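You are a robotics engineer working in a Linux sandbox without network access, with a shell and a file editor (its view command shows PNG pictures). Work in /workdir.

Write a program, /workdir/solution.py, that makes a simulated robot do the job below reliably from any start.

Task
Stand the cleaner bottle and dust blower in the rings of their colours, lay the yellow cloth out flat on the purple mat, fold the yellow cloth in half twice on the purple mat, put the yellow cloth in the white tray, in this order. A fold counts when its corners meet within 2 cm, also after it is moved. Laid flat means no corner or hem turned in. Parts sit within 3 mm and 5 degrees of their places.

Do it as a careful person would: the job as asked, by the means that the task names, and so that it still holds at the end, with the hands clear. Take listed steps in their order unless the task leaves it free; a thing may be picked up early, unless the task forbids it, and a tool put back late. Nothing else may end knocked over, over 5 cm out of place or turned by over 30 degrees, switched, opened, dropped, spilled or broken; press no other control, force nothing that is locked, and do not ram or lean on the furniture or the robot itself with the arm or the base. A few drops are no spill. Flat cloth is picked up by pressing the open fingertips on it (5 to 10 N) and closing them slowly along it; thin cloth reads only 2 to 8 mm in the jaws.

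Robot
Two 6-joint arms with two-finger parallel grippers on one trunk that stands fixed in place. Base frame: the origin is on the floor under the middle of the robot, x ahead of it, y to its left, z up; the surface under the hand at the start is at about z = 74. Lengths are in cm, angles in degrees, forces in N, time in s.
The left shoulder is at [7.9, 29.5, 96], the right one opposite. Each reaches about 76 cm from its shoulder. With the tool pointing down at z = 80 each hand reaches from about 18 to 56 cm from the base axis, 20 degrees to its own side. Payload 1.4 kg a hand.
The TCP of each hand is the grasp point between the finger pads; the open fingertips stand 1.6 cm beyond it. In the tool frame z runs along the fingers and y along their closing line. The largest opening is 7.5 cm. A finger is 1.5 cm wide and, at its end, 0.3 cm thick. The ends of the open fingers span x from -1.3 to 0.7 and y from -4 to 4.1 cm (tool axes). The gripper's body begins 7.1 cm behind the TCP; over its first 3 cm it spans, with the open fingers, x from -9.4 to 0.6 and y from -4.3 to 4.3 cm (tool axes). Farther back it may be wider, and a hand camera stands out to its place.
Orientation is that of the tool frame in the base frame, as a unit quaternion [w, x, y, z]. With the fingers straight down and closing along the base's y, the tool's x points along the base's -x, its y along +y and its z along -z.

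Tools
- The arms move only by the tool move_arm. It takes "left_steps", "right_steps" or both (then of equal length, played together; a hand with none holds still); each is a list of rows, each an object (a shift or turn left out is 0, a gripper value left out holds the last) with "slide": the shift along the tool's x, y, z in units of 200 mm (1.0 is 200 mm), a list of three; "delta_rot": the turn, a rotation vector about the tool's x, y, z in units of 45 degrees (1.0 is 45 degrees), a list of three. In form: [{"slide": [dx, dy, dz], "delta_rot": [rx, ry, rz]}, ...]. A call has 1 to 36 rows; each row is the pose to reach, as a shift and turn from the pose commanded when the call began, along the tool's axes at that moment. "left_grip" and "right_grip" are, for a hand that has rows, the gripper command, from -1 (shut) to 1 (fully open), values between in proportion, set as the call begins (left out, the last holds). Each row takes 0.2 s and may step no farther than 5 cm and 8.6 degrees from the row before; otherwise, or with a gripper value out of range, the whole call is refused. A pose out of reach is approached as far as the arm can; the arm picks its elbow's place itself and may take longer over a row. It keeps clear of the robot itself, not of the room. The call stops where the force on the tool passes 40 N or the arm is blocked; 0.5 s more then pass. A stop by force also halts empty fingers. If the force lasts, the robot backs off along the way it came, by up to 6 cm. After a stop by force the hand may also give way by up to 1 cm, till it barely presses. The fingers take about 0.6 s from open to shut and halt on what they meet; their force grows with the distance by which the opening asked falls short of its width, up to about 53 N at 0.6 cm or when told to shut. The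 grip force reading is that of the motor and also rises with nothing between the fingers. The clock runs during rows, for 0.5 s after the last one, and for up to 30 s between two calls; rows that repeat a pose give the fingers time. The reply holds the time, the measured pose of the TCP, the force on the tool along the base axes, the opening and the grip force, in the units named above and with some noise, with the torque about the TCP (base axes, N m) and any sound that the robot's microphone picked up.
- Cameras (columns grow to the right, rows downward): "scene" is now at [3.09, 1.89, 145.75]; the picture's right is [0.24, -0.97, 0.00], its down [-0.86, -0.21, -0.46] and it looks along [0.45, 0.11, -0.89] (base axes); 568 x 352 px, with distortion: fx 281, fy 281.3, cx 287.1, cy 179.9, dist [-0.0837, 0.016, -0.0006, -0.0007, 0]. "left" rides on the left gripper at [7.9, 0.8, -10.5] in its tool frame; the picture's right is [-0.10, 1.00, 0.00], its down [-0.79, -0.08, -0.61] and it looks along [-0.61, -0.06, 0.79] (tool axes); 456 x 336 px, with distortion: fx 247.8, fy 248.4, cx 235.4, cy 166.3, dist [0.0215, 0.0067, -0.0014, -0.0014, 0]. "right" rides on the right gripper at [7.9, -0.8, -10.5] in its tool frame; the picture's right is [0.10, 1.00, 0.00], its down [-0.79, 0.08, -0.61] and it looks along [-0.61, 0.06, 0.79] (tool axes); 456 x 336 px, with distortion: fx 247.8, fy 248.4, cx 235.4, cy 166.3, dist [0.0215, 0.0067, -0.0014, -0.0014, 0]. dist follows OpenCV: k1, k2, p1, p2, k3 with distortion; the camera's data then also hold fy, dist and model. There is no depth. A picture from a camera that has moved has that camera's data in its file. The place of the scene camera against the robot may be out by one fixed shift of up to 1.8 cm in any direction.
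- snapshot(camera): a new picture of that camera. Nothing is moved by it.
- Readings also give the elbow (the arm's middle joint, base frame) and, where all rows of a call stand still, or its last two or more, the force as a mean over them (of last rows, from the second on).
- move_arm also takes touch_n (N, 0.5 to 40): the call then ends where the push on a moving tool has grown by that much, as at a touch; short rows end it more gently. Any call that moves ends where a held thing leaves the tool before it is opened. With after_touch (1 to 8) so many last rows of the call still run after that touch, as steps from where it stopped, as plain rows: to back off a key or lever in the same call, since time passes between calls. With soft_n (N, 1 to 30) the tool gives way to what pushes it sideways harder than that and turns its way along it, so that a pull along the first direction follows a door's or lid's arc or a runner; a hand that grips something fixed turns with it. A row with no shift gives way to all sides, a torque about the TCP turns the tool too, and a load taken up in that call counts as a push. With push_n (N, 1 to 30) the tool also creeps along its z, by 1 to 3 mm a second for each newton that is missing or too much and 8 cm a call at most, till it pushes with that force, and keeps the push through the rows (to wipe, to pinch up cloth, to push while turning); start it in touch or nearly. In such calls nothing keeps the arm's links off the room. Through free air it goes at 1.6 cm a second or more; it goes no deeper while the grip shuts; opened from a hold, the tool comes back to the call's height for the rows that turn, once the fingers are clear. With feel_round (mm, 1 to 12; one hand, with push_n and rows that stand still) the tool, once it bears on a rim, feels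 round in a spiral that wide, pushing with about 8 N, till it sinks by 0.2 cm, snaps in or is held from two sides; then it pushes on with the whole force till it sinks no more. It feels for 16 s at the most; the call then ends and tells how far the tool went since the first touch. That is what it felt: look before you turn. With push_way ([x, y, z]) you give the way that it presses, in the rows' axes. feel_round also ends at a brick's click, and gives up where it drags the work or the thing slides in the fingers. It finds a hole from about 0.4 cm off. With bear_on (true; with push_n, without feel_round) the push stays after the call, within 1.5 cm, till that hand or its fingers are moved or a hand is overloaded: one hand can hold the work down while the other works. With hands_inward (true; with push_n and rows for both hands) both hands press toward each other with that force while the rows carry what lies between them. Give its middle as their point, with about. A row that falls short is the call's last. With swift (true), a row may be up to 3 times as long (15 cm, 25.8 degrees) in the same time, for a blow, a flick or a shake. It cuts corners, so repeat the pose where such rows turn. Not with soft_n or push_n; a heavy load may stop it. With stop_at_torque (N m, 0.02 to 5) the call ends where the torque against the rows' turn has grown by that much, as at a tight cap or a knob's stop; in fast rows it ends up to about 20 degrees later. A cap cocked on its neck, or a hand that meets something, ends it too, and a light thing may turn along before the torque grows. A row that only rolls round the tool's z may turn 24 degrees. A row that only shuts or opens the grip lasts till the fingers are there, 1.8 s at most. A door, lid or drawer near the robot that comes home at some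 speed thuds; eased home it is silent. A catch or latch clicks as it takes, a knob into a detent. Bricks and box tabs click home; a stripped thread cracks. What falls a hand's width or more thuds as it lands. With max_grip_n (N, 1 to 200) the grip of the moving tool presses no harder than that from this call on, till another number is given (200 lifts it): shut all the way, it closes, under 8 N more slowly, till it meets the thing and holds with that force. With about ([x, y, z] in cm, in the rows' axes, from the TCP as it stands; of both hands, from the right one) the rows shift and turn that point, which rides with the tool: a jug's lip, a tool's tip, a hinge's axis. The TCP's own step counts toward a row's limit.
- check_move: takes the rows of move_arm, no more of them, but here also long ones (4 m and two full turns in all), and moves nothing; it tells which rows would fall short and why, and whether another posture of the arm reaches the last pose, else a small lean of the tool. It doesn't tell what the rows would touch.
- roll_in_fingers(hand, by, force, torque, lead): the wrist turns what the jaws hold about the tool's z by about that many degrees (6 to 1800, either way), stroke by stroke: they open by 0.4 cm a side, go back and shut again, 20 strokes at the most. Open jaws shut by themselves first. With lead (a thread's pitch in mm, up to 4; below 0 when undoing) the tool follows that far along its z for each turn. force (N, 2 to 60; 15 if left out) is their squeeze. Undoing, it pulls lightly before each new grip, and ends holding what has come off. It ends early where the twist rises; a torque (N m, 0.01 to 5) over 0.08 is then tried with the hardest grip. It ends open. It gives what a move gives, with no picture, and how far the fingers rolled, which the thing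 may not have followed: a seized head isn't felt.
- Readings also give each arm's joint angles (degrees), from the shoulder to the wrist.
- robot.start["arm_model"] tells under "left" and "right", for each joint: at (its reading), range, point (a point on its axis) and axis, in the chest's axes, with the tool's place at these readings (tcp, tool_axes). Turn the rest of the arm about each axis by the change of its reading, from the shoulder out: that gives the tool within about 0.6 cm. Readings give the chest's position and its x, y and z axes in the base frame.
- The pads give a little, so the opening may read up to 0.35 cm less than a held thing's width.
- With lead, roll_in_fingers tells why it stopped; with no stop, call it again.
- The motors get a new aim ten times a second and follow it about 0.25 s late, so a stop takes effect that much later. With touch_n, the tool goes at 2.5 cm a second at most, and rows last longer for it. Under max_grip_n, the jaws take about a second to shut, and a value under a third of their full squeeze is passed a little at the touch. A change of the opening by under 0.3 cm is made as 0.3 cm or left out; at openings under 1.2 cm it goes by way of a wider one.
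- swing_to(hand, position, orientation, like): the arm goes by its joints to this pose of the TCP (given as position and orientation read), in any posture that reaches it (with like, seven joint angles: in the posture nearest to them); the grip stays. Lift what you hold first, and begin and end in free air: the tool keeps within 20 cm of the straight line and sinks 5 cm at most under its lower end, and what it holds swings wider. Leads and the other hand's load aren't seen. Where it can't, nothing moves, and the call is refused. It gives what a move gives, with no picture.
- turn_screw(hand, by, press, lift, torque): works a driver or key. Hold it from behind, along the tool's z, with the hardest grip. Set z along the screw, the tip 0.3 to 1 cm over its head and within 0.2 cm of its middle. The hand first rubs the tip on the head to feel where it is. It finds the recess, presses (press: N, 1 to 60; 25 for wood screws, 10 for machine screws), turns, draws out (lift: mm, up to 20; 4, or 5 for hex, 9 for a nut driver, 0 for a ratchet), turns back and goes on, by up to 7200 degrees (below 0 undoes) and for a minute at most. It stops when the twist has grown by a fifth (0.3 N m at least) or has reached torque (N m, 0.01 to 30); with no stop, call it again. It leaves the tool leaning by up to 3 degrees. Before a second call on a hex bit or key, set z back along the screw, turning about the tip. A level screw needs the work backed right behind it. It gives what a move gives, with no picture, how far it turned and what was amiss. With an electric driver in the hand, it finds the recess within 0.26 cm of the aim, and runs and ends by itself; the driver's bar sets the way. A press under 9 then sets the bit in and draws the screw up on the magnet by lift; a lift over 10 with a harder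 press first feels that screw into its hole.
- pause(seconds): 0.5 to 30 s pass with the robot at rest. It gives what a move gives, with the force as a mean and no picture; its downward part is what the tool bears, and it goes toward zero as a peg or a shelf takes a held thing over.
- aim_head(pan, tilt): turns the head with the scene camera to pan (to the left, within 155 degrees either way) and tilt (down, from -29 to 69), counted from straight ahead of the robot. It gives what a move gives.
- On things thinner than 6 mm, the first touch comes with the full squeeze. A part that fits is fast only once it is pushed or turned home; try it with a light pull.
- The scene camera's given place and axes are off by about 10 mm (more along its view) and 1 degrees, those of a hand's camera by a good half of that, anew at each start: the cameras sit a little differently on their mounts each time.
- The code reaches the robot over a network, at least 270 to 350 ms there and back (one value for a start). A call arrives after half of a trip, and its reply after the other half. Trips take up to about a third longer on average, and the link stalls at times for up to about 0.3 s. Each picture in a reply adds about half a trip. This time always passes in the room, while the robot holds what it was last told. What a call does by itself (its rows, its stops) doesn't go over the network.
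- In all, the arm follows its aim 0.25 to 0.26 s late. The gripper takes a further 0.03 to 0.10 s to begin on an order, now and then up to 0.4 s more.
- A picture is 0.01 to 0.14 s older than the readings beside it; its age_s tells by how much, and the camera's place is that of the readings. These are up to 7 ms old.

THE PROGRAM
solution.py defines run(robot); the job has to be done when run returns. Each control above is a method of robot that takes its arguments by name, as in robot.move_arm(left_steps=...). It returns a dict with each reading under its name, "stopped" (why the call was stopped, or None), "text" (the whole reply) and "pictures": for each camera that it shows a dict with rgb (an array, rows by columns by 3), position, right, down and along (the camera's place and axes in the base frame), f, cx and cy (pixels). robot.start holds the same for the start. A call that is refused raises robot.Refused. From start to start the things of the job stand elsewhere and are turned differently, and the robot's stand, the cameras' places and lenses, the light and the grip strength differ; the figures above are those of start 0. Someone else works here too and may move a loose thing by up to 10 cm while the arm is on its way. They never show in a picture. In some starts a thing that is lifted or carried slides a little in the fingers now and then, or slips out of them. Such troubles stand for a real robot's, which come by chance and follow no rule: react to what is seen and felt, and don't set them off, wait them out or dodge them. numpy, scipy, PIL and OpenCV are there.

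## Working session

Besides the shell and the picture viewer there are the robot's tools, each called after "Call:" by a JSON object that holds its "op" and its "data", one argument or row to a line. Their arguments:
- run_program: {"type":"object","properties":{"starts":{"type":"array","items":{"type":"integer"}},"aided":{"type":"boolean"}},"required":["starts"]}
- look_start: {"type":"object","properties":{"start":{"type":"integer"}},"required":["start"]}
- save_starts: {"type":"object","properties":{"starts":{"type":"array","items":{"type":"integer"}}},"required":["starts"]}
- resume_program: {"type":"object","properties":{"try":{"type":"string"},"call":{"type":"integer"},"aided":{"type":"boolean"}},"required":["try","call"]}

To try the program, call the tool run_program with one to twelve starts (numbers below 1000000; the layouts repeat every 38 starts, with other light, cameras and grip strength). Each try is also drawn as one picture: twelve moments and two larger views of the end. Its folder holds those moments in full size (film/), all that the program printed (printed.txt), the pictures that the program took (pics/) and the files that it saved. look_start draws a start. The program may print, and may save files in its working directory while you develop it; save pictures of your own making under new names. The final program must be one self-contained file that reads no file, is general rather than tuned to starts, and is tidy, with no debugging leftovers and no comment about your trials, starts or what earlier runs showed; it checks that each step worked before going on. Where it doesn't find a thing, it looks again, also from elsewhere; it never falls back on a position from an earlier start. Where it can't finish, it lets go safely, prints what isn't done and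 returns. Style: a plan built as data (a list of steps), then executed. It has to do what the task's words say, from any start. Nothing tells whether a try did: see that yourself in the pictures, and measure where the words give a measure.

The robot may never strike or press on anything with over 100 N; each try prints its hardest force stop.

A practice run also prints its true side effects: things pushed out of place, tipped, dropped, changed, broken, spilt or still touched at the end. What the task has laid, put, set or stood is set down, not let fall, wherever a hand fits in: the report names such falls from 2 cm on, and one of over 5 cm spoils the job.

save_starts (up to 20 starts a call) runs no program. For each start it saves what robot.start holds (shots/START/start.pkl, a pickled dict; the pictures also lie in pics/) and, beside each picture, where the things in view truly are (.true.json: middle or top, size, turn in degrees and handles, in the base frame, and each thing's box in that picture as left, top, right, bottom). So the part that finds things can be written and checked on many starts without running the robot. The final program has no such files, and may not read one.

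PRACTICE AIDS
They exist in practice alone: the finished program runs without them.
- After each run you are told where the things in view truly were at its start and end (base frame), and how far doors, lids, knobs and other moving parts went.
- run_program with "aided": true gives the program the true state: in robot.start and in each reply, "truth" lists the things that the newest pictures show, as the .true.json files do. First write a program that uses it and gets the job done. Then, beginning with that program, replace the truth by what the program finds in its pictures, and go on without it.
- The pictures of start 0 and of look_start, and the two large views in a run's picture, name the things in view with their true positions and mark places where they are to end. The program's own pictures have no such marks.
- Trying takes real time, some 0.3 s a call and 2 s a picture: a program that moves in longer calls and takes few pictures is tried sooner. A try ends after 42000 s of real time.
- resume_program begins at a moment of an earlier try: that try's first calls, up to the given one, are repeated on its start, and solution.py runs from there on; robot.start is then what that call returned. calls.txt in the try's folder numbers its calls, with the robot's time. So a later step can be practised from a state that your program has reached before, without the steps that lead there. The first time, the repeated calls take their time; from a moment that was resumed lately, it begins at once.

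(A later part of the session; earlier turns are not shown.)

```bash
cd /workdir && cat src/30_survey.py src/40_things.py src/50_sheet.py
```

```text
# ---------------------------------------------------------------- calibration against the mat

MAT = np.array([69.2, 49.2])                    # depth and width
TIP_SEEN = np.array([0.62, 3.95, 1.32])        # the corner of an open finger that its camera sees as its end


def mat_border(view):
    """Pixels where the purple meets its pale border."""
    mask = cv2.morphologyEx(view.colour("purple").astype(np.uint8), cv2.MORPH_OPEN, np.ones((3, 3)))
    green = view.smooth[..., 1]
    found = [np.zeros((0, 2))]
    for outline in outlines(mask, 300):
        pixels, normals = outline[::4], outward(outline)[::4]
        edge, rise = steepest(green, pixels, normals, 3)
        inside, outside = sample(green, edge - 3 * normals), sample(green, edge + 1.5 * normals)
        keep = view.shows(edge, 5) & (rise > 0.07 * inside) & (outside > 1.2 * inside)
        keep &= sample(view.saturation, edge + 1.5 * normals) < 0.3
        found.append(edge[keep])
    return np.vstack(found)


def finger_ends(views):
    """The ends of both open fingers, which stay dark while the room behind them changes."""
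    light = np.mean([view.value for view in views], 0)
    floor = np.percentile(light[230:], 30)
    mask = cv2.morphologyEx((light < (floor + np.median(light[60:200])) / 2).astype(np.uint8), cv2.MORPH_OPEN, np.ones((3, 3)))
    count, labels, stats, _ = cv2.connectedComponentsWithStats(mask[:235])
    fingers = sorted((k for k in range(1, count) if stats[k, 1] + stats[k, 3] == 235), key=lambda k: -stats[k, 4])[:2]
    ends = []
    for k in sorted(fingers, key=lambda k: stats[k, 0]):
        v = stats[k, 1]
        u = int(np.flatnonzero(labels[v] == k).mean())
        if not (90 < v < 200 and 100 < u < 370):
            return None
        patch = cv2.resize(light[v - 8:v + 16, u - 12:u + 12], None, fx=4, fy=4, interpolation=cv2.INTER_CUBIC)
        shape = outlines(patch < (np.median(patch[:16]) + np.percentile(patch[-24:], 10)) / 2)
        if not shape:
            return None
        ends.append((shape[0][shape[0][:, 1] <= shape[0][:, 1].min() + 5].mean(0) + 0.5) / 4 - 0.5 + [u - 12, v - 8])
    return np.array(ends) if len(ends) == 2 else None


class Survey:
    """Finds the joints' offsets, the cameras' mounts and the mat's place from pictures of its border."""

    PARTS = {"left": slice(0, 12), "right": slice(12, 24), "scene": slice(24, 33), "mat": slice(33, 37)}
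    ARM_SPREAD = [1.0, 1.0, 1.5, 2.0, 2.0, 2.0, 0.6, 0.6, 0.8, 0.7, 0.7, 0.7]
    SPREAD = np.array(ARM_SPREAD * 2 + [0.8, 0.8, 1.2, 1.0, 1.0, 1.0, 1.0, 1.0, 1.0] + [30, 30, 30, 0.3])

    def __init__(self, rig):
        self.rig = rig
        self.state = np.zeros(37)
        self.prior = np.zeros(37)
        self.state[36] = self.prior[36] = 74.0
        self.borders = []
        self.fingers = {}
        self.mounts = {}

    @property
    def table(self):
        return self.state[36]

    @property
    def mat_middle(self):
        return self.state[33:35]

    @property
    def mat_yaw(self):
        return self.state[35]

    def to_mat(self, xy):
        return (np.asarray(xy)[..., :2] - self.mat_middle) @ turn([0, 0, self.mat_yaw])[:2, :2]

    def from_mat(self, xy):
        return np.asarray(xy, float) @ turn([0, 0, self.mat_yaw])[:2, :2].T + self.mat_middle

    def camera(self, view, state):
        """True place and axes of the camera that took a picture."""
        part = state[self.PARTS[view.name]]
        position, axes = view.given
        if view.name == "scene":
            return position + axes @ part[:3] + part[6:], axes @ turn(part[3:6])
        true = self.rig.arms[view.name].linkage.forward(view.joints + part[:6])
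        change = true[1] @ view.tool[1].T
        return true[0] + change @ (position + axes @ part[6:9] - view.tool[0]), change @ axes @ turn(part[9:])

    def view(self, name, picture):
        view = View(picture)
        view.name = name
        if name in HANDS:
            arm = self.rig.arms[name]
            view.joints, view.tool, view.hand_pose, view.gap = arm.joints, arm.read, arm.pose, arm.gap
            self.mounts.setdefault(name, ((view.given[0] - arm.read[0]) @ arm.read[1], arm.read[1].T @ view.given[1]))
        view.position, view.axes = self.camera(view, self.state)
        return view

    def look(self, name):
        return self.view(name, self.rig.call("snapshot", camera=name)["pictures"][name])

    def add(self, view):
        """Takes a picture into the calibration."""
        pixels = mat_border(view)
        if len(pixels) > 20:
            self.borders.append((view, view.local_rays(pixels)))

    def add_fingers(self, views):
        """Takes the fingertips of one hand into the calibration, from several of its pictures."""
        ends = finger_ends(views)
        if ends is not None:
            self.fingers[views[0].name] = views[0].local_rays(ends)

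    def tips_seen(self, hand, state):
        """Both open fingertips in the axes of their camera."""
        part = state[self.PARTS[hand]]
        position, axes = self.mounts[hand]
        return (TIP_SEEN * [[1, -1, 1], [1, 1, 1]] - position - axes @ part[6:9]) @ axes @ turn(part[9:])

    def border_misses(self, view, rays, state):
        """By how many pixels each ray misses each of the mat's four edges, and where it meets the table."""
        position, axes = self.camera(view, state)
        frame = turn([0, 0, state[35]])
        origin = (position - state[[33, 34, 36]]) @ frame
        rays = rays @ axes.T @ frame
        normals = unit(np.array([[origin[2], 0, side * MAT[0] / 2 - origin[0]] for side in (1, -1)] +
                                [[0, origin[2], side * MAT[1] / 2 - origin[1]] for side in (1, -1)]))
        return rays @ normals.T * view.focal, origin[:2] - rays[:, :2] * origin[2] / np.minimum(rays[:, 2:], -1e-3)

    def find_mat(self, view):
        """First guess of the mat's place: the rectangle that runs through most of the border."""
        points = view.on_plane(mat_border(view), self.table)[:, :2]
        inside = view.on_plane(np.argwhere(view.colour("purple"))[::25, ::-1], self.table)[:, :2]
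        if len(points) < 40 or len(inside) < 100:
            return False
        middle = np.median(inside, 0)
        shifts = np.arange(-25, 25, 0.5)
        best = (0,)
        for yaw in bearing(middle) + np.arange(-44, 45):
            frame = turn([0, 0, yaw])[:2, :2]
            local = (points - middle) @ frame
            votes = [np.exp(-((np.abs(local[:, k] - shifts[:, None]) - MAT[k] / 2) / 1.5) ** 2).sum(1) -
                     len(points) * (np.abs(((inside - middle) @ frame)[:, k] - shifts[:, None]) > MAT[k] / 2 + 3).mean(1)
                     for k in (0, 1)]
            best = max(best, (votes[0].max() + votes[1].max(), yaw, *(middle + frame @ shifts[[v.argmax() for v in votes]])))
        self.state[33:36] = self.prior[33:36] = best[2], best[3], best[1]
        return best[0] > 30

    def solve(self, scales=(16, 8, 4, 2, 1, 0.7, 0.7)):
        """Robust least squares over all pictures so far; gives the typical miss in pixels."""
        for scale in scales:
            normal = np.diag(self.SPREAD ** -2.0)
            slope = normal @ (self.state - self.prior)
            seen = []
            for name, misses, sigma in self.terms(scale):
                columns = np.r_[self.PARTS[name], self.PARTS["mat"]]
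                miss = misses(self.state)
                change = np.array([misses(self.state + 1e-3 * np.eye(37)[k]) - miss for k in columns]) * 1e3
                weight = 1 / sigma ** 2 / (1 + (miss / scale) ** 2) ** 2 if sigma > 1 else np.full(len(miss), sigma ** -2)
                normal[np.ix_(columns, columns)] += change * weight @ change.T
                slope[columns] += change @ (weight * miss)
                seen.append(miss)
            self.state = self.state - np.linalg.solve(normal, slope)
        for hand in HANDS:
            self.rig.arms[hand].offsets = self.state[self.PARTS[hand]][:6]
        return np.median(np.abs(np.concatenate(seen)))

    def terms(self, scale):
        for view, rays in self.borders:
            misses, spots = self.border_misses(view, rays, self.state)
            beyond = np.abs(spots) > MAT / 2 + scale
            edge = (np.abs(misses) + 1e3 * beyond[:, [1, 1, 0, 0]]).argmin(1)
            pick = np.arange(len(rays)), edge
            yield view.name, lambda s, v=view, r=rays, p=pick: self.border_misses(v, r, s)[0][p], 4.0
        for hand, rays in self.fingers.items():
            yield hand, lambda s, h=hand, r=rays: 250 * (unit(self.tips_seen(h, s)) - r).ravel(), 0.8


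# ---------------------------------------------------------------- the bottle, the blower and the tray

class Shape:
    """A solid of revolution. Its pose is the middle of its foot and a frame whose z is its axis."""

    def __init__(self, name, colour, parts, circles, hole=0.0):
        self.name, self.colour, self.circles, self.hole = name, colour, circles, hole
        self.colours = [colour for colour, _ in parts]
        self.profile = np.concatenate([line for _, line in parts]).astype(float)
        self.height, self.radius = self.profile.max(0)
        rows = []
        for index, (_, line) in enumerate(parts):
            for a, b in zip(np.array(line[:-1], float), np.array(line[1:], float)):
                count = math.ceil(length(b - a) / 0.45)
                rows += [(*(a + (b - a) * (k + 0.5) / count), *unit(b - a), index) for k in range(count)]
        self.levels, self.radii, self.rises, self.spreads, self.parts = np.array(rows).T
        self.main = max(index for index, name in enumerate(self.colours) if name == colour)
        self.middle = self.levels[self.parts == self.main].mean()

    def hides(self, pose, points, eye, margin=-0.06):
        """Whether the shape stands between the eye and each point."""
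        way = points[:, None] + unit(eye - points)[:, None] * np.arange(0.15, 14, 0.3)[:, None]
        local = (way - pose[0]) @ pose[1]
        level, radius = local[..., 2], length(local[..., :2])
        inside = (level > -margin) & (level < self.height + margin) & (radius > self.hole - margin - 0.1)
        return (inside & (radius < np.interp(level, *self.profile.T) + margin)).any(1)

    def side(self, eye, angles):
        """Points on the side, in the shape's frame, at given angles from the direction of the eye."""
        angles = angles + math.atan2(eye[1], eye[0])
        out = at(np.stack([np.cos(angles), np.sin(angles)], -1), 0)
        return out * self.radii[:, None, None] + UP * self.levels[:, None, None], out

    def blot(self, view, pose, margin=0.0):
        """Takes the shape out of a picture's mask of its colour."""
        points, out = self.side(UP, np.radians(np.tile(np.arange(0, 360, 30.0), (len(self.levels), 1))))
        pixels = view.project(pose[0] + (points + margin * out).reshape(-1, 3) @ pose[1].T)
        hull = cv2.convexHull(np.clip(pixels, -2000, 2000).astype(np.int32))
        view.colour(self.colour)[cv2.fillConvexPoly(np.zeros(view.hue.shape, np.uint8), hull, 1) > 0] = False

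    def likeness(self, view, pose, shifts=np.zeros((1, 3))):
        """How well the picture shows the shape's colours at a pose, for each shift of it."""
        eye = (view.position - pose[0]) @ pose[1]
        points, out = self.side(eye, np.radians(np.tile(np.arange(-165, 180, 30.0), (len(self.levels), 1))))
        normals = out * self.rises[:, None, None] - UP * self.spreads[:, None, None]
        front = np.sum(normals * unit(eye - points), -1) > 0.2
        parts, points = np.tile(self.parts[:, None], 12)[front], pose[0] + points[front] @ pose[1].T
        seen = ~self.hides(pose, points, view.position)
        score = np.ones(len(shifts))
        for index, colour in enumerate(self.colours):
            spots = points[seen & (parts == index)]
            if len(spots) > 2:
                pixels = view.project(spots + shifts[:, None])
                share = np.where(view.shows(pixels, 0), sample(view.colour(colour), pixels), 0.6).mean(1)
                score *= share if index == self.main else 0.5 + share / 2
        return score

    def search(self, view, pose, reach, step):
        """The best score and pose within reach of a pose."""
        shifts = at(grid(reach, step), 0)
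        score = self.likeness(view, pose, shifts)
        return score.max(), (pose[0] + shifts[score >= 0.97 * score.max()].mean(0), pose[1])

    def edges(self, eye, squeezed):
        """Points and tangents of the outline and the sharp circles, in the shape's frame."""
        cosine = (self.radii + self.spreads * (eye[2] - self.levels) / np.maximum(self.rises, 1e-3)) / length(eye[:2])
        points, out = self.side(eye, np.arccos(np.clip(cosine, -1, 1))[:, None] * [-1, 1])
        tangents = out * self.spreads[:, None, None] + UP * self.rises[:, None, None]
        keep = (np.abs(cosine) < 0.98) & (np.abs(self.levels - squeezed[0]) > squeezed[1])
        ring = at([heading(a) for a in range(0, 360, 10)], 0)
        return (np.vstack([points[keep].reshape(-1, 3)] + [ring * radius + UP * level for level, radius in self.circles]),
                np.vstack([tangents[keep].reshape(-1, 3)] + [np.cross(UP, ring)] * len(self.circles)))

    def fit(self, view, pose, spread, axes=np.eye(3), squeezed=(0, -1), cover=None):
        """Shifts and turns a pose, within a spread along given axes, till its edges lie on the picture's.

        Gives the share of the edges that were found, and the pose."""
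        pivot = pose[0] + pose[1][:, 2] * self.height / 2

        def moved(x):
            change = turn(axes @ x[3:])
            return pivot + axes @ x[:3] + change @ (pose[0] - pivot), change @ pose[1]

        def pixels_of(points, x):
            base, frame = moved(x)
            return view.project(base + points @ frame.T)

        x = np.zeros(6)
        for reach, scale in ((8, 5), (6, 3), (4, 2), (3, 1.2), (2, 0.8), (2, 0.6)):
            base, frame = moved(x)
            points, tangents = self.edges((view.position - base) @ frame, squeezed)
            spots = base + points @ frame.T
            keep = view.shows(view.project(spots), 4) & ~self.hides((base, frame), spots, view.position)
            if cover:
                keep &= ~cover[0].hides(cover[1], spots, view.position, 0.3)
            if keep.sum() < 12:
                return 0.0, pose
            points, pixels = points[keep], pixels_of(points[keep], x)
            normals = unit(left_of(pixels_of(points + 0.01 * tangents[keep], x) - pixels))
            found, rise = steepest(view.smooth, pixels, normals, reach)
            miss = np.sum((found - pixels) * normals, 1)
            change = np.array([np.sum((pixels_of(points, x + 1e-3 * e) - pixels) * normals, 1) for e in np.eye(6)]) * 1e3
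            weight = np.clip(rise / 15, 0, 1) ** 2 / (1 + (miss / scale) ** 2) ** 2 / (1 + scale) ** 2
            firmness = np.array(spread, float) ** -2
            x += np.linalg.solve(change * weight @ change.T + np.diag(firmness), change @ (weight * miss) - firmness * x)
        return np.mean((np.abs(miss) < 1.2) & (rise > 4)), moved(x)

    def find(self, view, table, allowed):
        """Searches a whole picture for the shape, standing or lying; gives the best score and pose."""
        lying = [turn([0, 0, yaw]) @ turn([0, 90, 0]) for yaw in range(0, 360, 15)]
        _, _, stats, middles = cv2.connectedComponentsWithStats(view.colour(self.colour).astype(np.uint8))
        best = 0.0, None
        for area, pixel in zip(stats[1:, 4], middles[1:]):
            for frame in [np.eye(3)] + lying:
                middle = view.on_plane(pixel, table + (self.middle if frame[2, 2] > 0.5 else self.radius))
                size = area * (length(middle - view.position) / view.focal) ** 2
                if 6 < size < 150 and allowed(middle):
                    score, pose = self.search(view, (middle - frame[:, 2] * self.middle, frame), 2.4, 0.8)
                    best = max(best, (score * (1 if frame[2, 2] > 0.5 else 0.85), pose), key=lambda entry: entry[0])
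        return self.search(view, best[1], 1.5, 0.25) if best[1] else best


def ring_shape(colour, height, inner, outer):
    parts = [(colour, [(0, outer), (height, outer), (height, inner)])]
    ring = Shape(colour + " ring", colour, parts, [(0, outer), (height, outer), (height, inner), (0, inner)], inner)
    ring.profile = ring.profile[:2]
    return ring


BOTTLE = Shape("cleaner bottle", "blue",
               [("blue", [(0, 1.85), (0.15, 2), (2, 2)]), ("pale", [(2, 2.05), (7.3, 2.05)]),
                ("blue", [(7.3, 2.05), (8.7, 2.05), (9.7, 2), (11.3, 1.05), (11.6, 1.05)]),
                ("pale", [(11.6, 1.2), (12.8, 1.2), (12.81, 0.73), (14.4, 0.73)])],
               [(0.05, 1.95), (2, 2.05), (7.3, 2.05), (8.7, 2.05)])
BLOWER = Shape("dust blower", "red",
               [("black", [(0, 1.5), (1.7, 1.5)]),
                ("red", [(1.7, 1.55), (2, 1.9), (2.5, 2.14), (3, 2.27), (4, 2.4), (5, 2.44), (6, 2.4), (7, 2.25),
                         (7.5, 2.1), (8, 1.75), (8.35, 0.9)]),
                ("black", [(8.35, 0.87), (9, 0.87), (9.4, 0.38), (12.8, 0.18)])],
               [(0, 1.5), (8.35, 0.87)])
RINGS = {BOTTLE: ring_shape("blue", 3.16, 2.2, 2.67), BLOWER: ring_shape("red", 1.44, 1.7, 2.16)}
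GRIP_LEVEL = {BOTTLE: 8.0, BLOWER: 5.9}
SQUEEZED = {BOTTLE: (7.8, 1.5), BLOWER: (5.4, 2.9)}     # the levels whose outline the fingers change: middle and reach

TRAY = np.array([33.0, 25.6])                   # outer depth and width
TRAY_FLOOR, TRAY_RIM = 0.4, 2.8                 # over the table
RING_SPOTS = {BOTTLE: (12.4, 5.0), BLOWER: (12.4, -5.0)}
CLOTH_SPOT = (-3.8, 0.0)                        # the middle of the large compartment


def find_tray(view, table, near, yaw):
    """Middle and turn of the tray: the rectangle that is pale within its rim and darker outside."""
    along = np.linspace(-0.45, 0.45, 12)
    sides = [(np.c_[along, np.full(12, s / 2)], (0, s)) for s in (1, -1)] + [(np.c_[np.full(12, s / 2), along], (s, 0)) for s in (1, -1)]
    rim = np.vstack([line * TRAY for line, _ in sides])
    out = np.repeat([normal for _, normal in sides], 12, 0)
    pale = view.smooth.min(2)
    best = 0.0, np.asarray(near, float), yaw
    for reach, step, turns, band in ((18, 1.5, np.arange(-30, 31, 6), 1.6), (1.5, 0.5, np.arange(-4, 5), 0.8), (0.5, 0.25, (-0.5, 0, 0.5), 0.5)):
        middles, tried = best[1] + grid(reach, step), []
        for angle in best[2] + np.array(turns):
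            frame = turn([0, 0, angle])[:2, :2]
            inside, outside = (sample(pale, view.project(at(middles[:, None] + (rim + side * band * out) @ frame.T, table + TRAY_RIM)))
                               for side in (-1, 1))
            score = np.clip((inside - outside) / (inside + outside + 20), -0.1, 0.2).mean(1)
            for thing, spot in RING_SPOTS.items():
                top = at(middles + frame @ spot, table + RINGS[thing].height)[:, None] + at(grid(2, 1), 0)
                score += 0.1 * sample(view.colour(thing.colour), view.project(top)).mean(1)
            tried.append((score.max(), middles[score.argmax()], angle))
        best = max(tried, key=lambda entry: entry[0])
    return best


# ---------------------------------------------------------------- the cloth in a picture

SIDE = 35.4
DIAGONAL = SIDE * math.sqrt(2)


def own_fingers(view):
    """Mask of what a hand's own fingers and body hide from its camera."""
    mask = np.zeros(view.hue.shape, np.uint8)
    if view.name in HANDS:
        finger = np.array([(x, view.gap / 2 + y, z) for z, xs, ys in ((TIP, (-0.8, 0.7), (0, 0.4)), (-7, (-9.4, 0.7), (0, 2.4)))
                           for x in xs for y in ys])
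        body = np.array([(x, y, z) for x in (-9.4, 0.7) for y in (-6.2, 6.2) for z in (-6.8, -9)])
        for part in (finger, finger * [1, -1, 1], body):
            pixels = view.project(view.hand_pose[0] + part @ view.hand_pose[1].T)
            cv2.fillConvexPoly(mask, cv2.convexHull(np.clip(pixels, -2000, 2000).astype(np.int32)), 1)
    return cv2.dilate(mask, np.ones((13, 13)))


class Sheet:
    """The outline of the cloth on the table, anticlockwise, as one picture shows it."""

    SPACING = 0.25

    def __init__(self, view, survey, height=0.2):
        pixels = np.argwhere(view.colour("yellow"))[:, ::-1]
        x, y = survey.to_mat(view.on_plane(pixels, survey.table)).T
        mask = np.zeros(view.hue.shape, np.uint8)
        mask[pixels[:, 1], pixels[:, 0]] = (np.abs(x) < MAT[0] / 2 + 0.5) & (np.abs(y) < 53)
        patches = outlines(cv2.morphologyEx(mask, cv2.MORPH_OPEN, np.ones((3, 3))), 150)
        if not patches:
            raise Setback("the yellow cloth is not in sight")
        pixels = max(patches, key=lambda outline: cv2.contourArea(outline.astype(np.float32)))
        pixels = steepest(view.smooth @ np.float32([0.5, 0.5, -1]), pixels, -outward(pixels, 2), 2)[0]
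        sure = view.shows(pixels, 4) & (sample(own_fingers(view), pixels) == 0)
        rows = np.c_[view.on_plane(pixels, survey.table + height)[:, :2].clip(-150, 150), sure]
        if cv2.contourArea(rows[:, :2].astype(np.float32), True) < 0:
            rows = rows[::-1]
        along = np.cumsum(length(rows[:, :2] - np.roll(rows[:, :2], 1, 0)))
        rows = np.array([np.interp(np.arange(0, along[-1], self.SPACING), along, column, period=along[-1]) for column in rows.T]).T
        self.points, self.sure = rows[:, :2], rows[:, 2] > 0.99
        self.share = cv2.contourArea(self.points.astype(np.float32)) / SIDE ** 2

    def extreme(self, way, near=None, within=5.0):
        """Index of the point that lies farthest along a way, of all or of those near a place."""
        reach = self.points @ way
        if near is None:
            return reach.argmax()
        close = (length(self.points - near) < within) & self.sure
        index = np.where(close, reach, -np.inf).argmax()
        if not close[np.arange(index - 2, index + 3) % len(close)].all():
            raise Setback("the yellow cloth is not where it was seen")
        return index

    def hems(self, index, span=4.0):
        """The directions in which the outline leaves one or more of its points."""
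        steps = round(span / self.SPACING)
        return [unit(self.points[(index + way * steps) % len(self.points)] - self.points[index]) for way in (1, -1)]

    def corner(self, index):
        """A point of the outline, the way into the cloth from it and its inner angle."""
        ahead, back = self.hems(index)
        angle = (bearing(back) - bearing(ahead)) % 360
        return self.points[index], heading(bearing(ahead) + angle / 2), angle

    def tips(self):
        """Indices of the points that stand out, the sharpest first."""
        found = {self.extreme(heading(way)) for way in range(0, 360, 15)}
        return sorted(found, key=lambda index: abs(self.corner(index)[2] - 80))

    def four(self, yaw):
        """Indices of the four corners, anticlockwise from the near right one as seen along a yaw."""
        box = cv2.boxPoints(cv2.minAreaRect(self.points.astype(np.float32)))
        yaw += wrap(bearing(box[1] - box[0]) - yaw, 90)
        return [self.extreme(heading(yaw + way)) for way in (-135, -45, 45, 135)]

    def side(self, first, last):
        """The outline from one point on to another, and how far inside of their chord it runs."""
        points = self.points[np.arange(first, first + (last - first) % len(self.points) + 1) % len(self.points)]
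        return points, (points - points[0]) @ left_of(unit(points[-1] - points[0]))
```

```bash
cd /workdir && cat src/60_job.py src/70_stand.py
```

```text
# ---------------------------------------------------------------- the job

# Poses for the survey: distance from the arm's base, bearing from the mat's middle, height, turn, lean.
LOOKS = [(30, 0, 27, 0, 15), (33, -16, 22, 60, 10), (40, 0, 29, 35, 35), (41, 8, 21, 75, 5), (50, 0, 22, 0, 30),
         (41, -8, 21, -75, 5), (40, 0, 29, -35, 35), (33, 16, 22, -60, 10), (26, 0, 21, 0, -8)]

PLATE = np.array([17.5, 42.0, 88.0])            # how far the robot's own plate reaches ahead, aside and up


def box_distance(beyond):
    """Distance from a box, given how far points lie beyond its faces."""
    return length(np.maximum(beyond, 0)) + np.minimum(beyond.max(-1), 0)


class Worker:
    """Moves and looks that every step of the job needs."""

    def __init__(self, robot):
        self.rig = Rig(robot)
        self.arms = self.rig.arms
        self.survey = Survey(self.rig)
        self.poses = {}         # where the bottle and the blower were last seen
        self.tray = None        # its middle and turn

    @property
    def table(self):
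        return self.survey.table

    def parked(self, hand):
        way = self.survey.mat_yaw + (26 if hand == "left" else -12)
        return at(self.arms[hand].linkage.base + 17 * heading(way), self.table + 26), facing(way)

    def park(self, *hands):
        ways = {hand: self.route(hand, self.parked(hand)) for hand in hands or HANDS
                if length(self.arms[hand].pose[0] - self.parked(hand)[0]) > 2}
        if ways:
            self.rig.move(ways, opening=JAWS)

    def in_tray(self, spot, height=TRAY_FLOOR):
        return at(self.tray[0] + turn([0, 0, self.tray[1]])[:2, :2] @ spot, self.table + height)

    def free_space(self, points, ignore):
        """Distance of each point from all on and round the table that a hand must not hit."""
        height = points[:, 2] - self.table
        x, y = self.survey.to_mat(points).T
        gaps = [MAT[0] / 2 - x, y + 52,
                box_distance(np.c_[points[:, 0], np.abs(points[:, 1]), points[:, 2]] - PLATE)]
        gaps += [box_distance(np.c_[length(points[:, :2] - arm.linkage.base) - 7, points[:, 2] - 104]) for arm in self.arms.values()]
        if self.tray:
            x, y = ((points[:, :2] - self.tray[0]) @ turn([0, 0, self.tray[1]])[:2, :2]).T
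            rim = box_distance(np.abs(np.c_[x, y]) - TRAY / 2)
            walls = np.minimum(np.abs(rim), np.maximum(np.abs(x - 8.6), rim))
            gaps.append(box_distance(np.c_[walls - 0.3, height - TRAY_RIM - 0.8]))
        for thing, (base, frame) in self.poses.items():
            if thing is not ignore:
                local = (points - base) @ frame
                gaps.append(box_distance(np.c_[length(local[:, :2]) - thing.radius, local[:, 2] - thing.height, -local[:, 2]]))
        return np.min(gaps, 0)

    def margin(self, hand, poses, ignore=None, load=None):
        """The least room, in cm, that the hand and the joints have at these poses; a load is a thing and its hold."""
        balls = [hand_balls()]
        if load:
            ignore, (base, frame) = load
            balls.append([(*(base + frame[:, 2] * level), ignore.radius) for level in np.arange(1.5, ignore.height - 1, 2.5)])
        balls = np.vstack(balls)
        points = np.vstack([position + balls[:, :3] @ axes.T for position, axes in poses])
        may_touch = np.tile(balls[:, 2] > -3, len(poses))
        gaps = np.minimum(self.free_space(points, ignore), points[:, 2] - self.table + 2.5 * may_touch)
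        return min((gaps - np.tile(balls[:, 3], len(poses))).min(), min(self.arms[hand].slack(pose) for pose in poses) / 4)

    def route(self, hand, goal, load=None):
        """Way points to a pose: straight if that is clear, else over or round what stands in the way."""
        arm = self.arms[hand]
        start = arm.goal
        joints = [arm.linkage.inverse(*pose) for pose in (start, goal)]
        side = at(unit(left_of(goal[0][:2] - start[0][:2])), 0)
        enough = min(2.5, self.margin(hand, [start, goal], load=load) - 0.1)
        tried = []
        for rise, aside in [(None, 0), (0, 0), (4, 0), (0, 7), (0, -7), (8, 0), (0, 13), (0, -13), (12, 0), (6, 10), (6, -10)]:
            way = []
            for share in (0.12, 0.5, 0.88):
                position = between(start, goal, share)[0] + side * aside * math.sin(math.pi * share) ** 0.5
                if rise is not None:
                    position[2] = max(start[0][2], goal[0][2]) + rise
                way.append((position, arm.linkage.forward(joints[0] + (joints[1] - joints[0]) * share)[1]))
            way.append(goal)
            tried.append((self.margin(hand, [row[0] for row in in_steps([start], zip(way), 3, 20)], load=load), way))
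            if tried[-1][0] >= enough:
                return way
        return max(tried, key=lambda entry: entry[0])[1]

    def travel(self, hand, goal, load=None, **options):
        return self.rig.move({hand: self.route(hand, goal, load)}, **options)

    def tips(self, hand):
        """Where the fingertips of a hand were last sent, with the tool's axes."""
        position, axes = self.arms[hand].goal
        return position + TIP * axes[:, 2], axes

    def reaching(self, hand, tips):
        """The tool's pose for given fingertips, with the fingers pitched outward as far as the arm's reach demands."""
        arm = self.arms[hand]
        hinge = at(heading(arm.bearing_to(tips[0]) - 90), 0)
        tried = []
        for pitch in range(95):
            axes = turn(hinge * pitch) @ tips[1]
            pose = tips[0] - TIP * axes[:, 2], axes
            tried.append((arm.slack(pose), pose))
            if tried[-1][0] > 7:
                break
        return max(tried, key=lambda entry: entry[0])[1]

    def sweep(self, ways, step=2.2, **options):
        """Moves the fingertips of the hands through their way points at an even pace."""
        rows = in_steps([self.tips(hand) for hand in ways], zip(*ways.values()), step, 6)
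        ways = {hand: [self.reaching(hand, tips) for tips in way] for hand, way in zip(ways, zip(*rows))}
        return self.rig.move(ways, step=4.5, **options)

    def find_mat(self):
        view = self.survey.view("scene", self.rig.robot.start["pictures"]["scene"])
        for pan in (None, 0, -40, 40):
            if pan is not None:
                self.rig.call("aim_head", pan=pan, tilt=58)
                view = self.survey.look("scene")
            if self.survey.find_mat(view):
                return
        raise Trouble("the purple mat is not in sight")

    def calibrate(self):
        survey = self.survey
        self.find_mat()
        self.park()
        self.rig.call("aim_head", pan=bearing(survey.from_mat([0, 3])), tilt=60)
        view = survey.look("scene")
        survey.find_mat(view)
        survey.add(view)
        for hand, arm in self.arms.items():
            views = []
            for reach, swing, height, twist, lean in LOOKS:
                way = arm.bearing_to(survey.mat_middle) + swing
                pose = at(arm.linkage.base + reach * heading(way), self.table + height), facing(way + twist, lean)
                if arm.slack(pose) > 2:
                    self.rig.move({hand: pose}, hold=1)
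                    views.append(survey.look(hand))
                    survey.add(views[-1])
            survey.add_fingers(views)
            self.park(hand)
        if survey.solve() > 1.5:
            raise Trouble("the cameras do not agree on the mat's place")

    def overview(self):
        """A picture of the bench with both arms out of the way."""
        self.park()
        return self.survey.look("scene")

    def locate_tray(self, view):
        near = self.tray or (self.survey.from_mat([-14, 36]), self.survey.mat_yaw)
        score, middle, yaw = find_tray(view, self.table, *near)
        if score > 0.09:
            self.tray = middle, yaw
        return score > 0.09


class Stander:
    """Stands the bottle and the blower in their rings."""

    def __init__(self, worker):
        self.worker = worker
        self.rig, self.survey, self.poses = worker.rig, worker.survey, worker.poses

    def on_bench(self, point):
        x, y = self.survey.to_mat(point)
        return abs(x) < MAT[0] / 2 + 1 and abs(y) < 56

    def ring_spot(self, thing):
        return self.worker.in_tray(RING_SPOTS[thing])

    def spot_in(self, view, thing):
        """Looks for a thing all over one picture and notes its pose."""
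        RINGS[thing].blot(view, (self.ring_spot(thing), np.eye(3)), 1.0)
        score, pose = thing.find(view, self.worker.table, self.on_bench)
        if score < 0.18:
            return False
        standing = pose[1][2, 2] > 0.5
        self.poses[thing] = thing.fit(view, pose, [1, 1, 0.2, 0.5, 0.5, 0.5] if standing else [1, 1, 0.6, 6, 6, 10])[1]
        return True

    def locate(self, thing):
        """Finds the tray and both things; for the one wanted, with the hands' cameras too if need be."""
        worker = self.worker
        view = worker.overview()
        if not worker.locate_tray(view) and not worker.tray:
            raise Trouble("the tray is not in sight")
        seen = {each: self.spot_in(view, each) for each in RINGS}
        if seen[thing]:
            return
        for hand, arm in worker.arms.items():
            for reach, twist in ((30, 0), (30, 50), (42, 85), (30, -50), (42, -85)):
                way = arm.bearing_to(self.survey.mat_middle)
                worker.travel(hand, (at(arm.linkage.base + reach * heading(way), worker.table + 22), facing(way + twist, 5)))
                if self.spot_in(self.survey.look(hand), thing):
                    return
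            worker.park(hand)
        raise Trouble(f"the {thing.name} is not in sight")

    @staticmethod
    def way_in(grasp):
        """The far and the near pose on the way to a grasp, then the grasp."""
        return [shifted(grasp, grasp[1] @ back) for back in ([3.5, 0, -13], [2, 0, -4], [0, 0, 0])]

    @staticmethod
    def upright(hold, spot, yaw):
        """The tool's pose that stands a held thing on a spot."""
        axis = hold[1][:, 2]
        axes = facing(yaw, math.degrees(math.atan2(-axis[0], -axis[2])))
        axes = turn(np.degrees(np.cross(axes @ axis, UP))) @ axes
        return spot - axes @ hold[0], axes

    def best_setting(self, hand, thing, hold, spot):
        """Merit and yaw of the best way to stand a held thing on a spot."""
        options = []
        for twist in range(-90, 91, 15):
            yaw = self.worker.arms[hand].bearing_to(spot) + twist
            pose = self.upright(hold, spot, yaw)
            margin = self.worker.margin(hand, self.way_in(pose) + [shifted(pose, 5 * UP)], thing)
            options.append((min(margin, 1.5) - 0.008 * abs(twist), yaw))
        return max(options)

    def grasps(self, hand, thing):
        """Ways to take a thing where it is, the best first: merit, the tool's pose and the hold that it gives."""
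        base, frame = self.poses[thing]
        axis = frame[:, 2]
        point = base + axis * GRIP_LEVEL[thing]
        if axis[2] > 0.9:
            way = self.worker.arms[hand].bearing_to(point)
            styles = [(way + twist, lean, 0.008 * abs(twist) + 0.02 * abs(lean - 22))
                      for lean in (14, 22, 32, 44, 56, 64, 72) for twist in range(-90, 91, 15)]
        else:
            styles = [(bearing(axis) + twist, lean, 0) for twist in (0, 180) for lean in (-33, -22, -10, 10, 25, 35, 44)]
        options = []
        for yaw, lean, cost in styles:
            grasp = point, facing(yaw, lean)
            margin = self.worker.margin(hand, self.way_in(grasp) + [shifted(grasp, 5 * UP)], thing)
            options.append((min(margin, 1.5) - cost, grasp, ((base - point) @ grasp[1], grasp[1].T @ frame)))
        return sorted(options, key=lambda option: -option[0])

    def free_spots(self, thing):
        """Places on the mat where a thing can be put down for a new grasp, those near its ring first."""
        spots = at(self.survey.from_mat(grid(18, 6) - [4, 0]), self.worker.table)
        spots = spots[self.worker.free_space(spots + 3 * UP, thing) > 8]
        return spots[np.argsort(length(spots - self.ring_spot(thing)))][::2]

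    def plan(self, thing):
        """Hand, grasp and the spot to stand the thing on: None for its ring, if one grasp allows that."""
        options = {}
        for hand in HANDS:
            for merit, grasp, hold in self.grasps(hand, thing):
                if merit > -1.3:
                    options.setdefault((hand, round(math.atan2(hold[1][0, 2], hold[1][2, 2]), 1)), (merit, grasp, hold))
        standing = self.poses[thing][1][2, 2] > 0.9
        for spot in [None] * int(standing) + list(self.free_spots(thing)):
            plans = []
            for (hand, _), (merit, grasp, hold) in options.items():
                setting = self.best_setting(hand, thing, hold, self.ring_spot(thing) if spot is None else spot)[0]
                if setting > -0.3:
                    plans.append((merit + setting, hand, grasp, spot))
            if plans:
                return max(plans, key=lambda plan: plan[0])[1:]
        return None

    def lay_anew(self, thing):
        """Lays a fallen thing down where a hand can take it so as to stand it up."""
        merit, grasp, hand = max(((*self.grasps(hand, thing)[0][:2], hand) for hand in HANDS), key=lambda option: option[0])
        if merit < -1.3:
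            raise Trouble(f"no hand gets at the {thing.name}")
        hold = self.pick(hand, thing, grasp)
        if hold is None:
            return
        for spot in self.free_spots(thing)[::-1]:
            for twist in (80, -80, 120, -120, 40, -40, 0):
                pose = spot + thing.radius * UP, turn([0, 0, twist]) @ grasp[1]
                if self.worker.margin(hand, self.way_in(pose), load=(thing, hold)) > 1:
                    self.poses[thing] = pose[0] + pose[1] @ hold[0], pose[1] @ hold[1]
                    if self.plan(thing):
                        self.worker.travel(hand, shifted(pose, 4 * UP), (thing, hold), step=2.5)
                        self.rig.move({hand: shifted(pose, -0.3 * UP)}, step=0.5, touch_n=7)
                        return self.let_go(hand)
        self.rig.move({hand: grasp}, step=0.5, touch_n=7)
        self.let_go(hand)
        raise Trouble(f"the {thing.name} cannot be stood up")

    def pick(self, hand, thing, grasp):
        """Goes to a thing, looking again on the way, and grips it; gives the hold, or None if that failed."""
        worker, arm = self.worker, self.worker.arms[hand]
        if not worker.travel(hand, self.way_in(grasp)[0], opening=JAWS, hold=1):
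            return None
        standing = self.poses[thing][1][2, 2] > 0.9
        spread = [1, 1, 0.25, 1, 1, 1] if standing else [1, 1, 0.6, 6, 6, 10]
        for stage in (1, 2, 3):
            view = self.survey.look(hand)
            score, pose = thing.search(view, self.poses[thing], 3 if stage == 1 else 0.9, 0.3)
            share, pose = thing.fit(view, pose, spread)
            point = pose[0] + pose[1][:, 2] * GRIP_LEVEL[thing]
            if score < 0.2 or share < 0.4 or length(point - grasp[0]) > (4, 1.5, 1)[stage - 1]:
                self.rig.move({hand: self.way_in(grasp)[0]})
                return None
            self.poses[thing] = pose
            twist = 0 if standing else wrap(bearing(pose[1][:, 2]) - bearing(grasp[1][:, 1]) - 90, 180)
            grasp = point, turn([0, 0, twist]) @ grasp[1]
            if not self.rig.move({hand: self.way_in(grasp)[min(stage, 2)]}, step=2, hold=1, exact=stage > 1):
                self.rig.move({hand: self.way_in(grasp)[0]})
                return None
        position, axes = arm.pose
        hold = (pose[0] - position) @ axes * [1, 0, 1], axes.T @ pose[1]
        self.rig.grip([hand], 0, max_grip_n=20)
        self.rig.grip([hand], 0)
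        if not (self.holding(hand) and self.rig.move({hand: shifted(arm.goal, 5 * UP)}, step=1.5)):
            self.let_go(hand)
            return None
        return hold

    def holding(self, hand):
        return 2.5 < self.worker.arms[hand].gap < 5.4

    def let_go(self, hand):
        self.rig.grip([hand], JAWS)
        self.rig.move({hand: self.way_in(self.worker.arms[hand].goal)[1::-1]}, step=2, hold=1)

    def see_hold(self, hand, view, thing, hold):
        """The hold as a picture shows it; the thing may have slid or turned between the fingers."""
        position, axes = self.worker.arms[hand].pose
        guesses = []
        for pitch in range(-40, 41, 8):
            change = axes @ turn([0, pitch, 0])
            pose, slides = (position + change @ hold[0], change @ hold[1]), np.arange(-1, 4.1, 0.5)
            scores = thing.likeness(view, pose, -slides[:, None] * pose[1][:, 2])
            guesses += [(score * (1 if pitch or slide else 1.3) - 0.002 * abs(pitch), shifted(pose, -slide * pose[1][:, 2]))
                        for score, slide in zip(scores, slides)]
        fits = []
        for favour, pose in ((0.1, self.held_pose(hand, hold)), (0, max(guesses, key=lambda guess: guess[0])[1])):
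            along = np.c_[np.cross(axes[:, 1], pose[1][:, 2]), axes[:, 1], pose[1][:, 2]]
            share, pose = thing.fit(view, pose, [0.1, 0.15, 0.4, 1.5, 3, 1], along, SQUEEZED[thing])
            fits.append((share + favour, share, pose))
        _, share, pose = max(fits, key=lambda fit: fit[0])
        return ((pose[0] - position) @ axes, axes.T @ pose[1]) if share > 0.25 else hold

    def held_pose(self, hand, hold):
        position, axes = self.worker.arms[hand].pose
        return position + axes @ hold[0], axes @ hold[1]

    def lower(self, hand, hold, spot, yaw):
        """Lowers the held thing till it bears on something; gives how high its foot is then over the spot."""
        for touch in (5, 7, 8, 9):
            before = self.held_pose(hand, hold)[0][2]
            self.rig.move({hand: self.upright(hold, spot - 0.9 * UP, yaw)}, step=0.4, exact=touch == 5, touch_n=touch)
            height = self.held_pose(hand, hold)[0][2]
            if (touch > 5 and before - height < 0.25) or height < spot[2] + 0.3 or not self.holding(hand):
                break
        return height - spot[2]

    def set_down(self, hand, thing, hold, spot):
        """Stands the held thing on the mat."""
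        yaw = self.best_setting(hand, thing, hold, spot)[1]
        lift = max(0, self.worker.table + 14 - self.worker.arms[hand].goal[0][2])
        self.worker.travel(hand, shifted(self.worker.arms[hand].goal, lift * UP), (thing, hold), step=2.5)
        for height in (5, 1.5):
            if self.holding(hand):
                self.worker.travel(hand, self.upright(hold, spot + height * UP, yaw), (thing, hold), step=2.5, hold=1)
                hold = self.see_hold(hand, self.survey.look(hand), thing, hold)
        if self.holding(hand):
            self.lower(hand, hold, spot, yaw)
        self.let_go(hand)

    def beside_ring(self, hand, thing, hold, yaw):
        """A pose with the held thing next to its ring, from which the camera sees all of the ring."""
        spot, options = self.ring_spot(thing), []
        for dip in (0, 15, 30, 45):
            for back in (2.5, 6, 10, 14):
                for side in (-6, 6):
                    shift = at(side * heading(yaw + 90) - back * heading(yaw), max(RINGS[thing].height, 2.6) + 1.8)
                    position, axes = self.upright(hold, spot + shift, yaw)
                    pose = position, axes @ turn([0, dip, 0])
                    x, _, z = (spot - position) @ pose[1] - HAND_BALLS[2, :3]
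                    margin = self.worker.margin(hand, [pose], load=(thing, hold))
                    options.append((min(margin, 1) + min(-x / z - 0.27, 0) * 10 - 0.01 * dip - 0.03 * back, pose))
        return max(options, key=lambda option: option[0])[1]

    def see_ring(self, hand, thing, hold):
        """The hold and the ring's place from one picture; the latter is None if the ring is not there."""
        view = self.survey.look(hand)
        hold = self.see_hold(hand, view, thing, hold)
        ring, held = RINGS[thing], self.held_pose(hand, hold)
        thing.blot(view, held)
        score, pose = ring.search(view, (self.ring_spot(thing), np.eye(3)), 3, 0.3)
        fits = [ring.fit(view, shifted(pose, shift * view.axes[:, 1] * [1, 1, 0]), [1, 1, 0.25, 0.3, 0.3, 0.3], cover=(thing, held))
                for shift in (0, -0.5, 0.5)]
        share, pose = max(fits, key=lambda fit: fit[0])
        return hold, pose[0] if share > 0.6 and score > 0.4 else None

    def line_up(self, hand, thing, hold, spot, yaw):
        """The ring's place, corrected sideways by a picture with the held thing over it."""
        view, held, along = self.survey.look(hand), self.held_pose(hand, hold), turn([0, 0, yaw])
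        share, pose = RINGS[thing].fit(view, (spot, np.eye(3)), [0.03, 0.3, 0.03, 0.1, 0.1, 0.1], along, cover=(thing, held))
        return pose[0] if share > 0.4 else spot

    def insert(self, hand, thing, hold):
        """Carries the held thing to its ring and lowers it in; gives whether it stands there, and the hold."""
        worker, rim = self.worker, RINGS[thing].height
        for nudge in [(0, 0), (0, 0), (0.4, 0), (-0.4, 0), (0, 0.4), (0, -0.4), (0.75, 0), (-0.75, 0)]:
            yaw = self.best_setting(hand, thing, hold, self.ring_spot(thing))[1]
            worker.travel(hand, self.beside_ring(hand, thing, hold, yaw), (thing, hold), step=2.5, hold=1)
            if not self.holding(hand):
                break
            hold, spot = self.see_ring(hand, thing, hold)
            if spot is None:
                worker.locate_tray(self.survey.look("scene"))
                continue
            merit, yaw = self.best_setting(hand, thing, hold, spot)
            if merit < -0.7:
                break
            self.rig.move({hand: self.upright(hold, spot + (rim + 2.2) * UP, yaw)}, step=1.5, exact=True)
            self.rig.move({hand: self.upright(hold, spot + (rim + 1.4) * UP, yaw)}, step=0.5, hold=1, exact=True)
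            spot = self.line_up(hand, thing, hold, spot, yaw) + turn([0, 0, yaw]) @ at(nudge, 0)
            self.rig.move({hand: self.upright(hold, spot + (rim + 0.6) * UP, yaw)}, step=0.5, hold=1, exact=True)
            if self.holding(hand) and self.lower(hand, hold, spot, yaw) < 0.7 and self.holding(hand):
                self.poses[thing] = spot, np.eye(3)
                return True, hold
            if not self.holding(hand):
                break
            clear = spot[2] + rim + 2 - self.held_pose(hand, hold)[0][2]
            self.rig.move({hand: shifted(worker.arms[hand].goal, max(clear, 1.5) * UP)}, step=1)
        return False, hold

    def stands(self, view, thing, spot, leeway):
        """Whether a picture shows the thing upright on a spot."""
        score, pose = thing.search(view, (spot, np.eye(3)), 2.4, 0.3)
        pose = thing.fit(view, pose, [1, 1, 0.2, 0.5, 0.5, 0.5], cover=(RINGS[thing], (spot, np.eye(3))))[1]
        return score > 0.18 and length(pose[0][:2] - spot[:2]) < leeway

    def stand(self, thing):
        for _ in range(10):
            self.locate(thing)
            plan = self.plan(thing)
            if plan is None:
                self.lay_anew(thing)
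                continue
            hand, grasp, spot = plan
            hold = self.pick(hand, thing, grasp)
            if hold is None:
                continue
            seated, hold = self.insert(hand, thing, hold) if spot is None else (False, hold)
            if seated:
                self.let_go(hand)
                spot = self.poses[thing][0]
                if self.stands(self.survey.look(hand), thing, spot, 1.0) or self.stands(self.worker.overview(), thing, spot, 1.0):
                    return
            elif self.holding(hand):
                spots = self.free_spots(thing) if spot is None else [spot]
                self.set_down(hand, thing, hold, max(spots, key=lambda s: min(self.best_setting(hand, thing, hold, s)[0], 1)))
            else:
                self.let_go(hand)
        raise Trouble(f"the {thing.name} does not stand in its ring")
```

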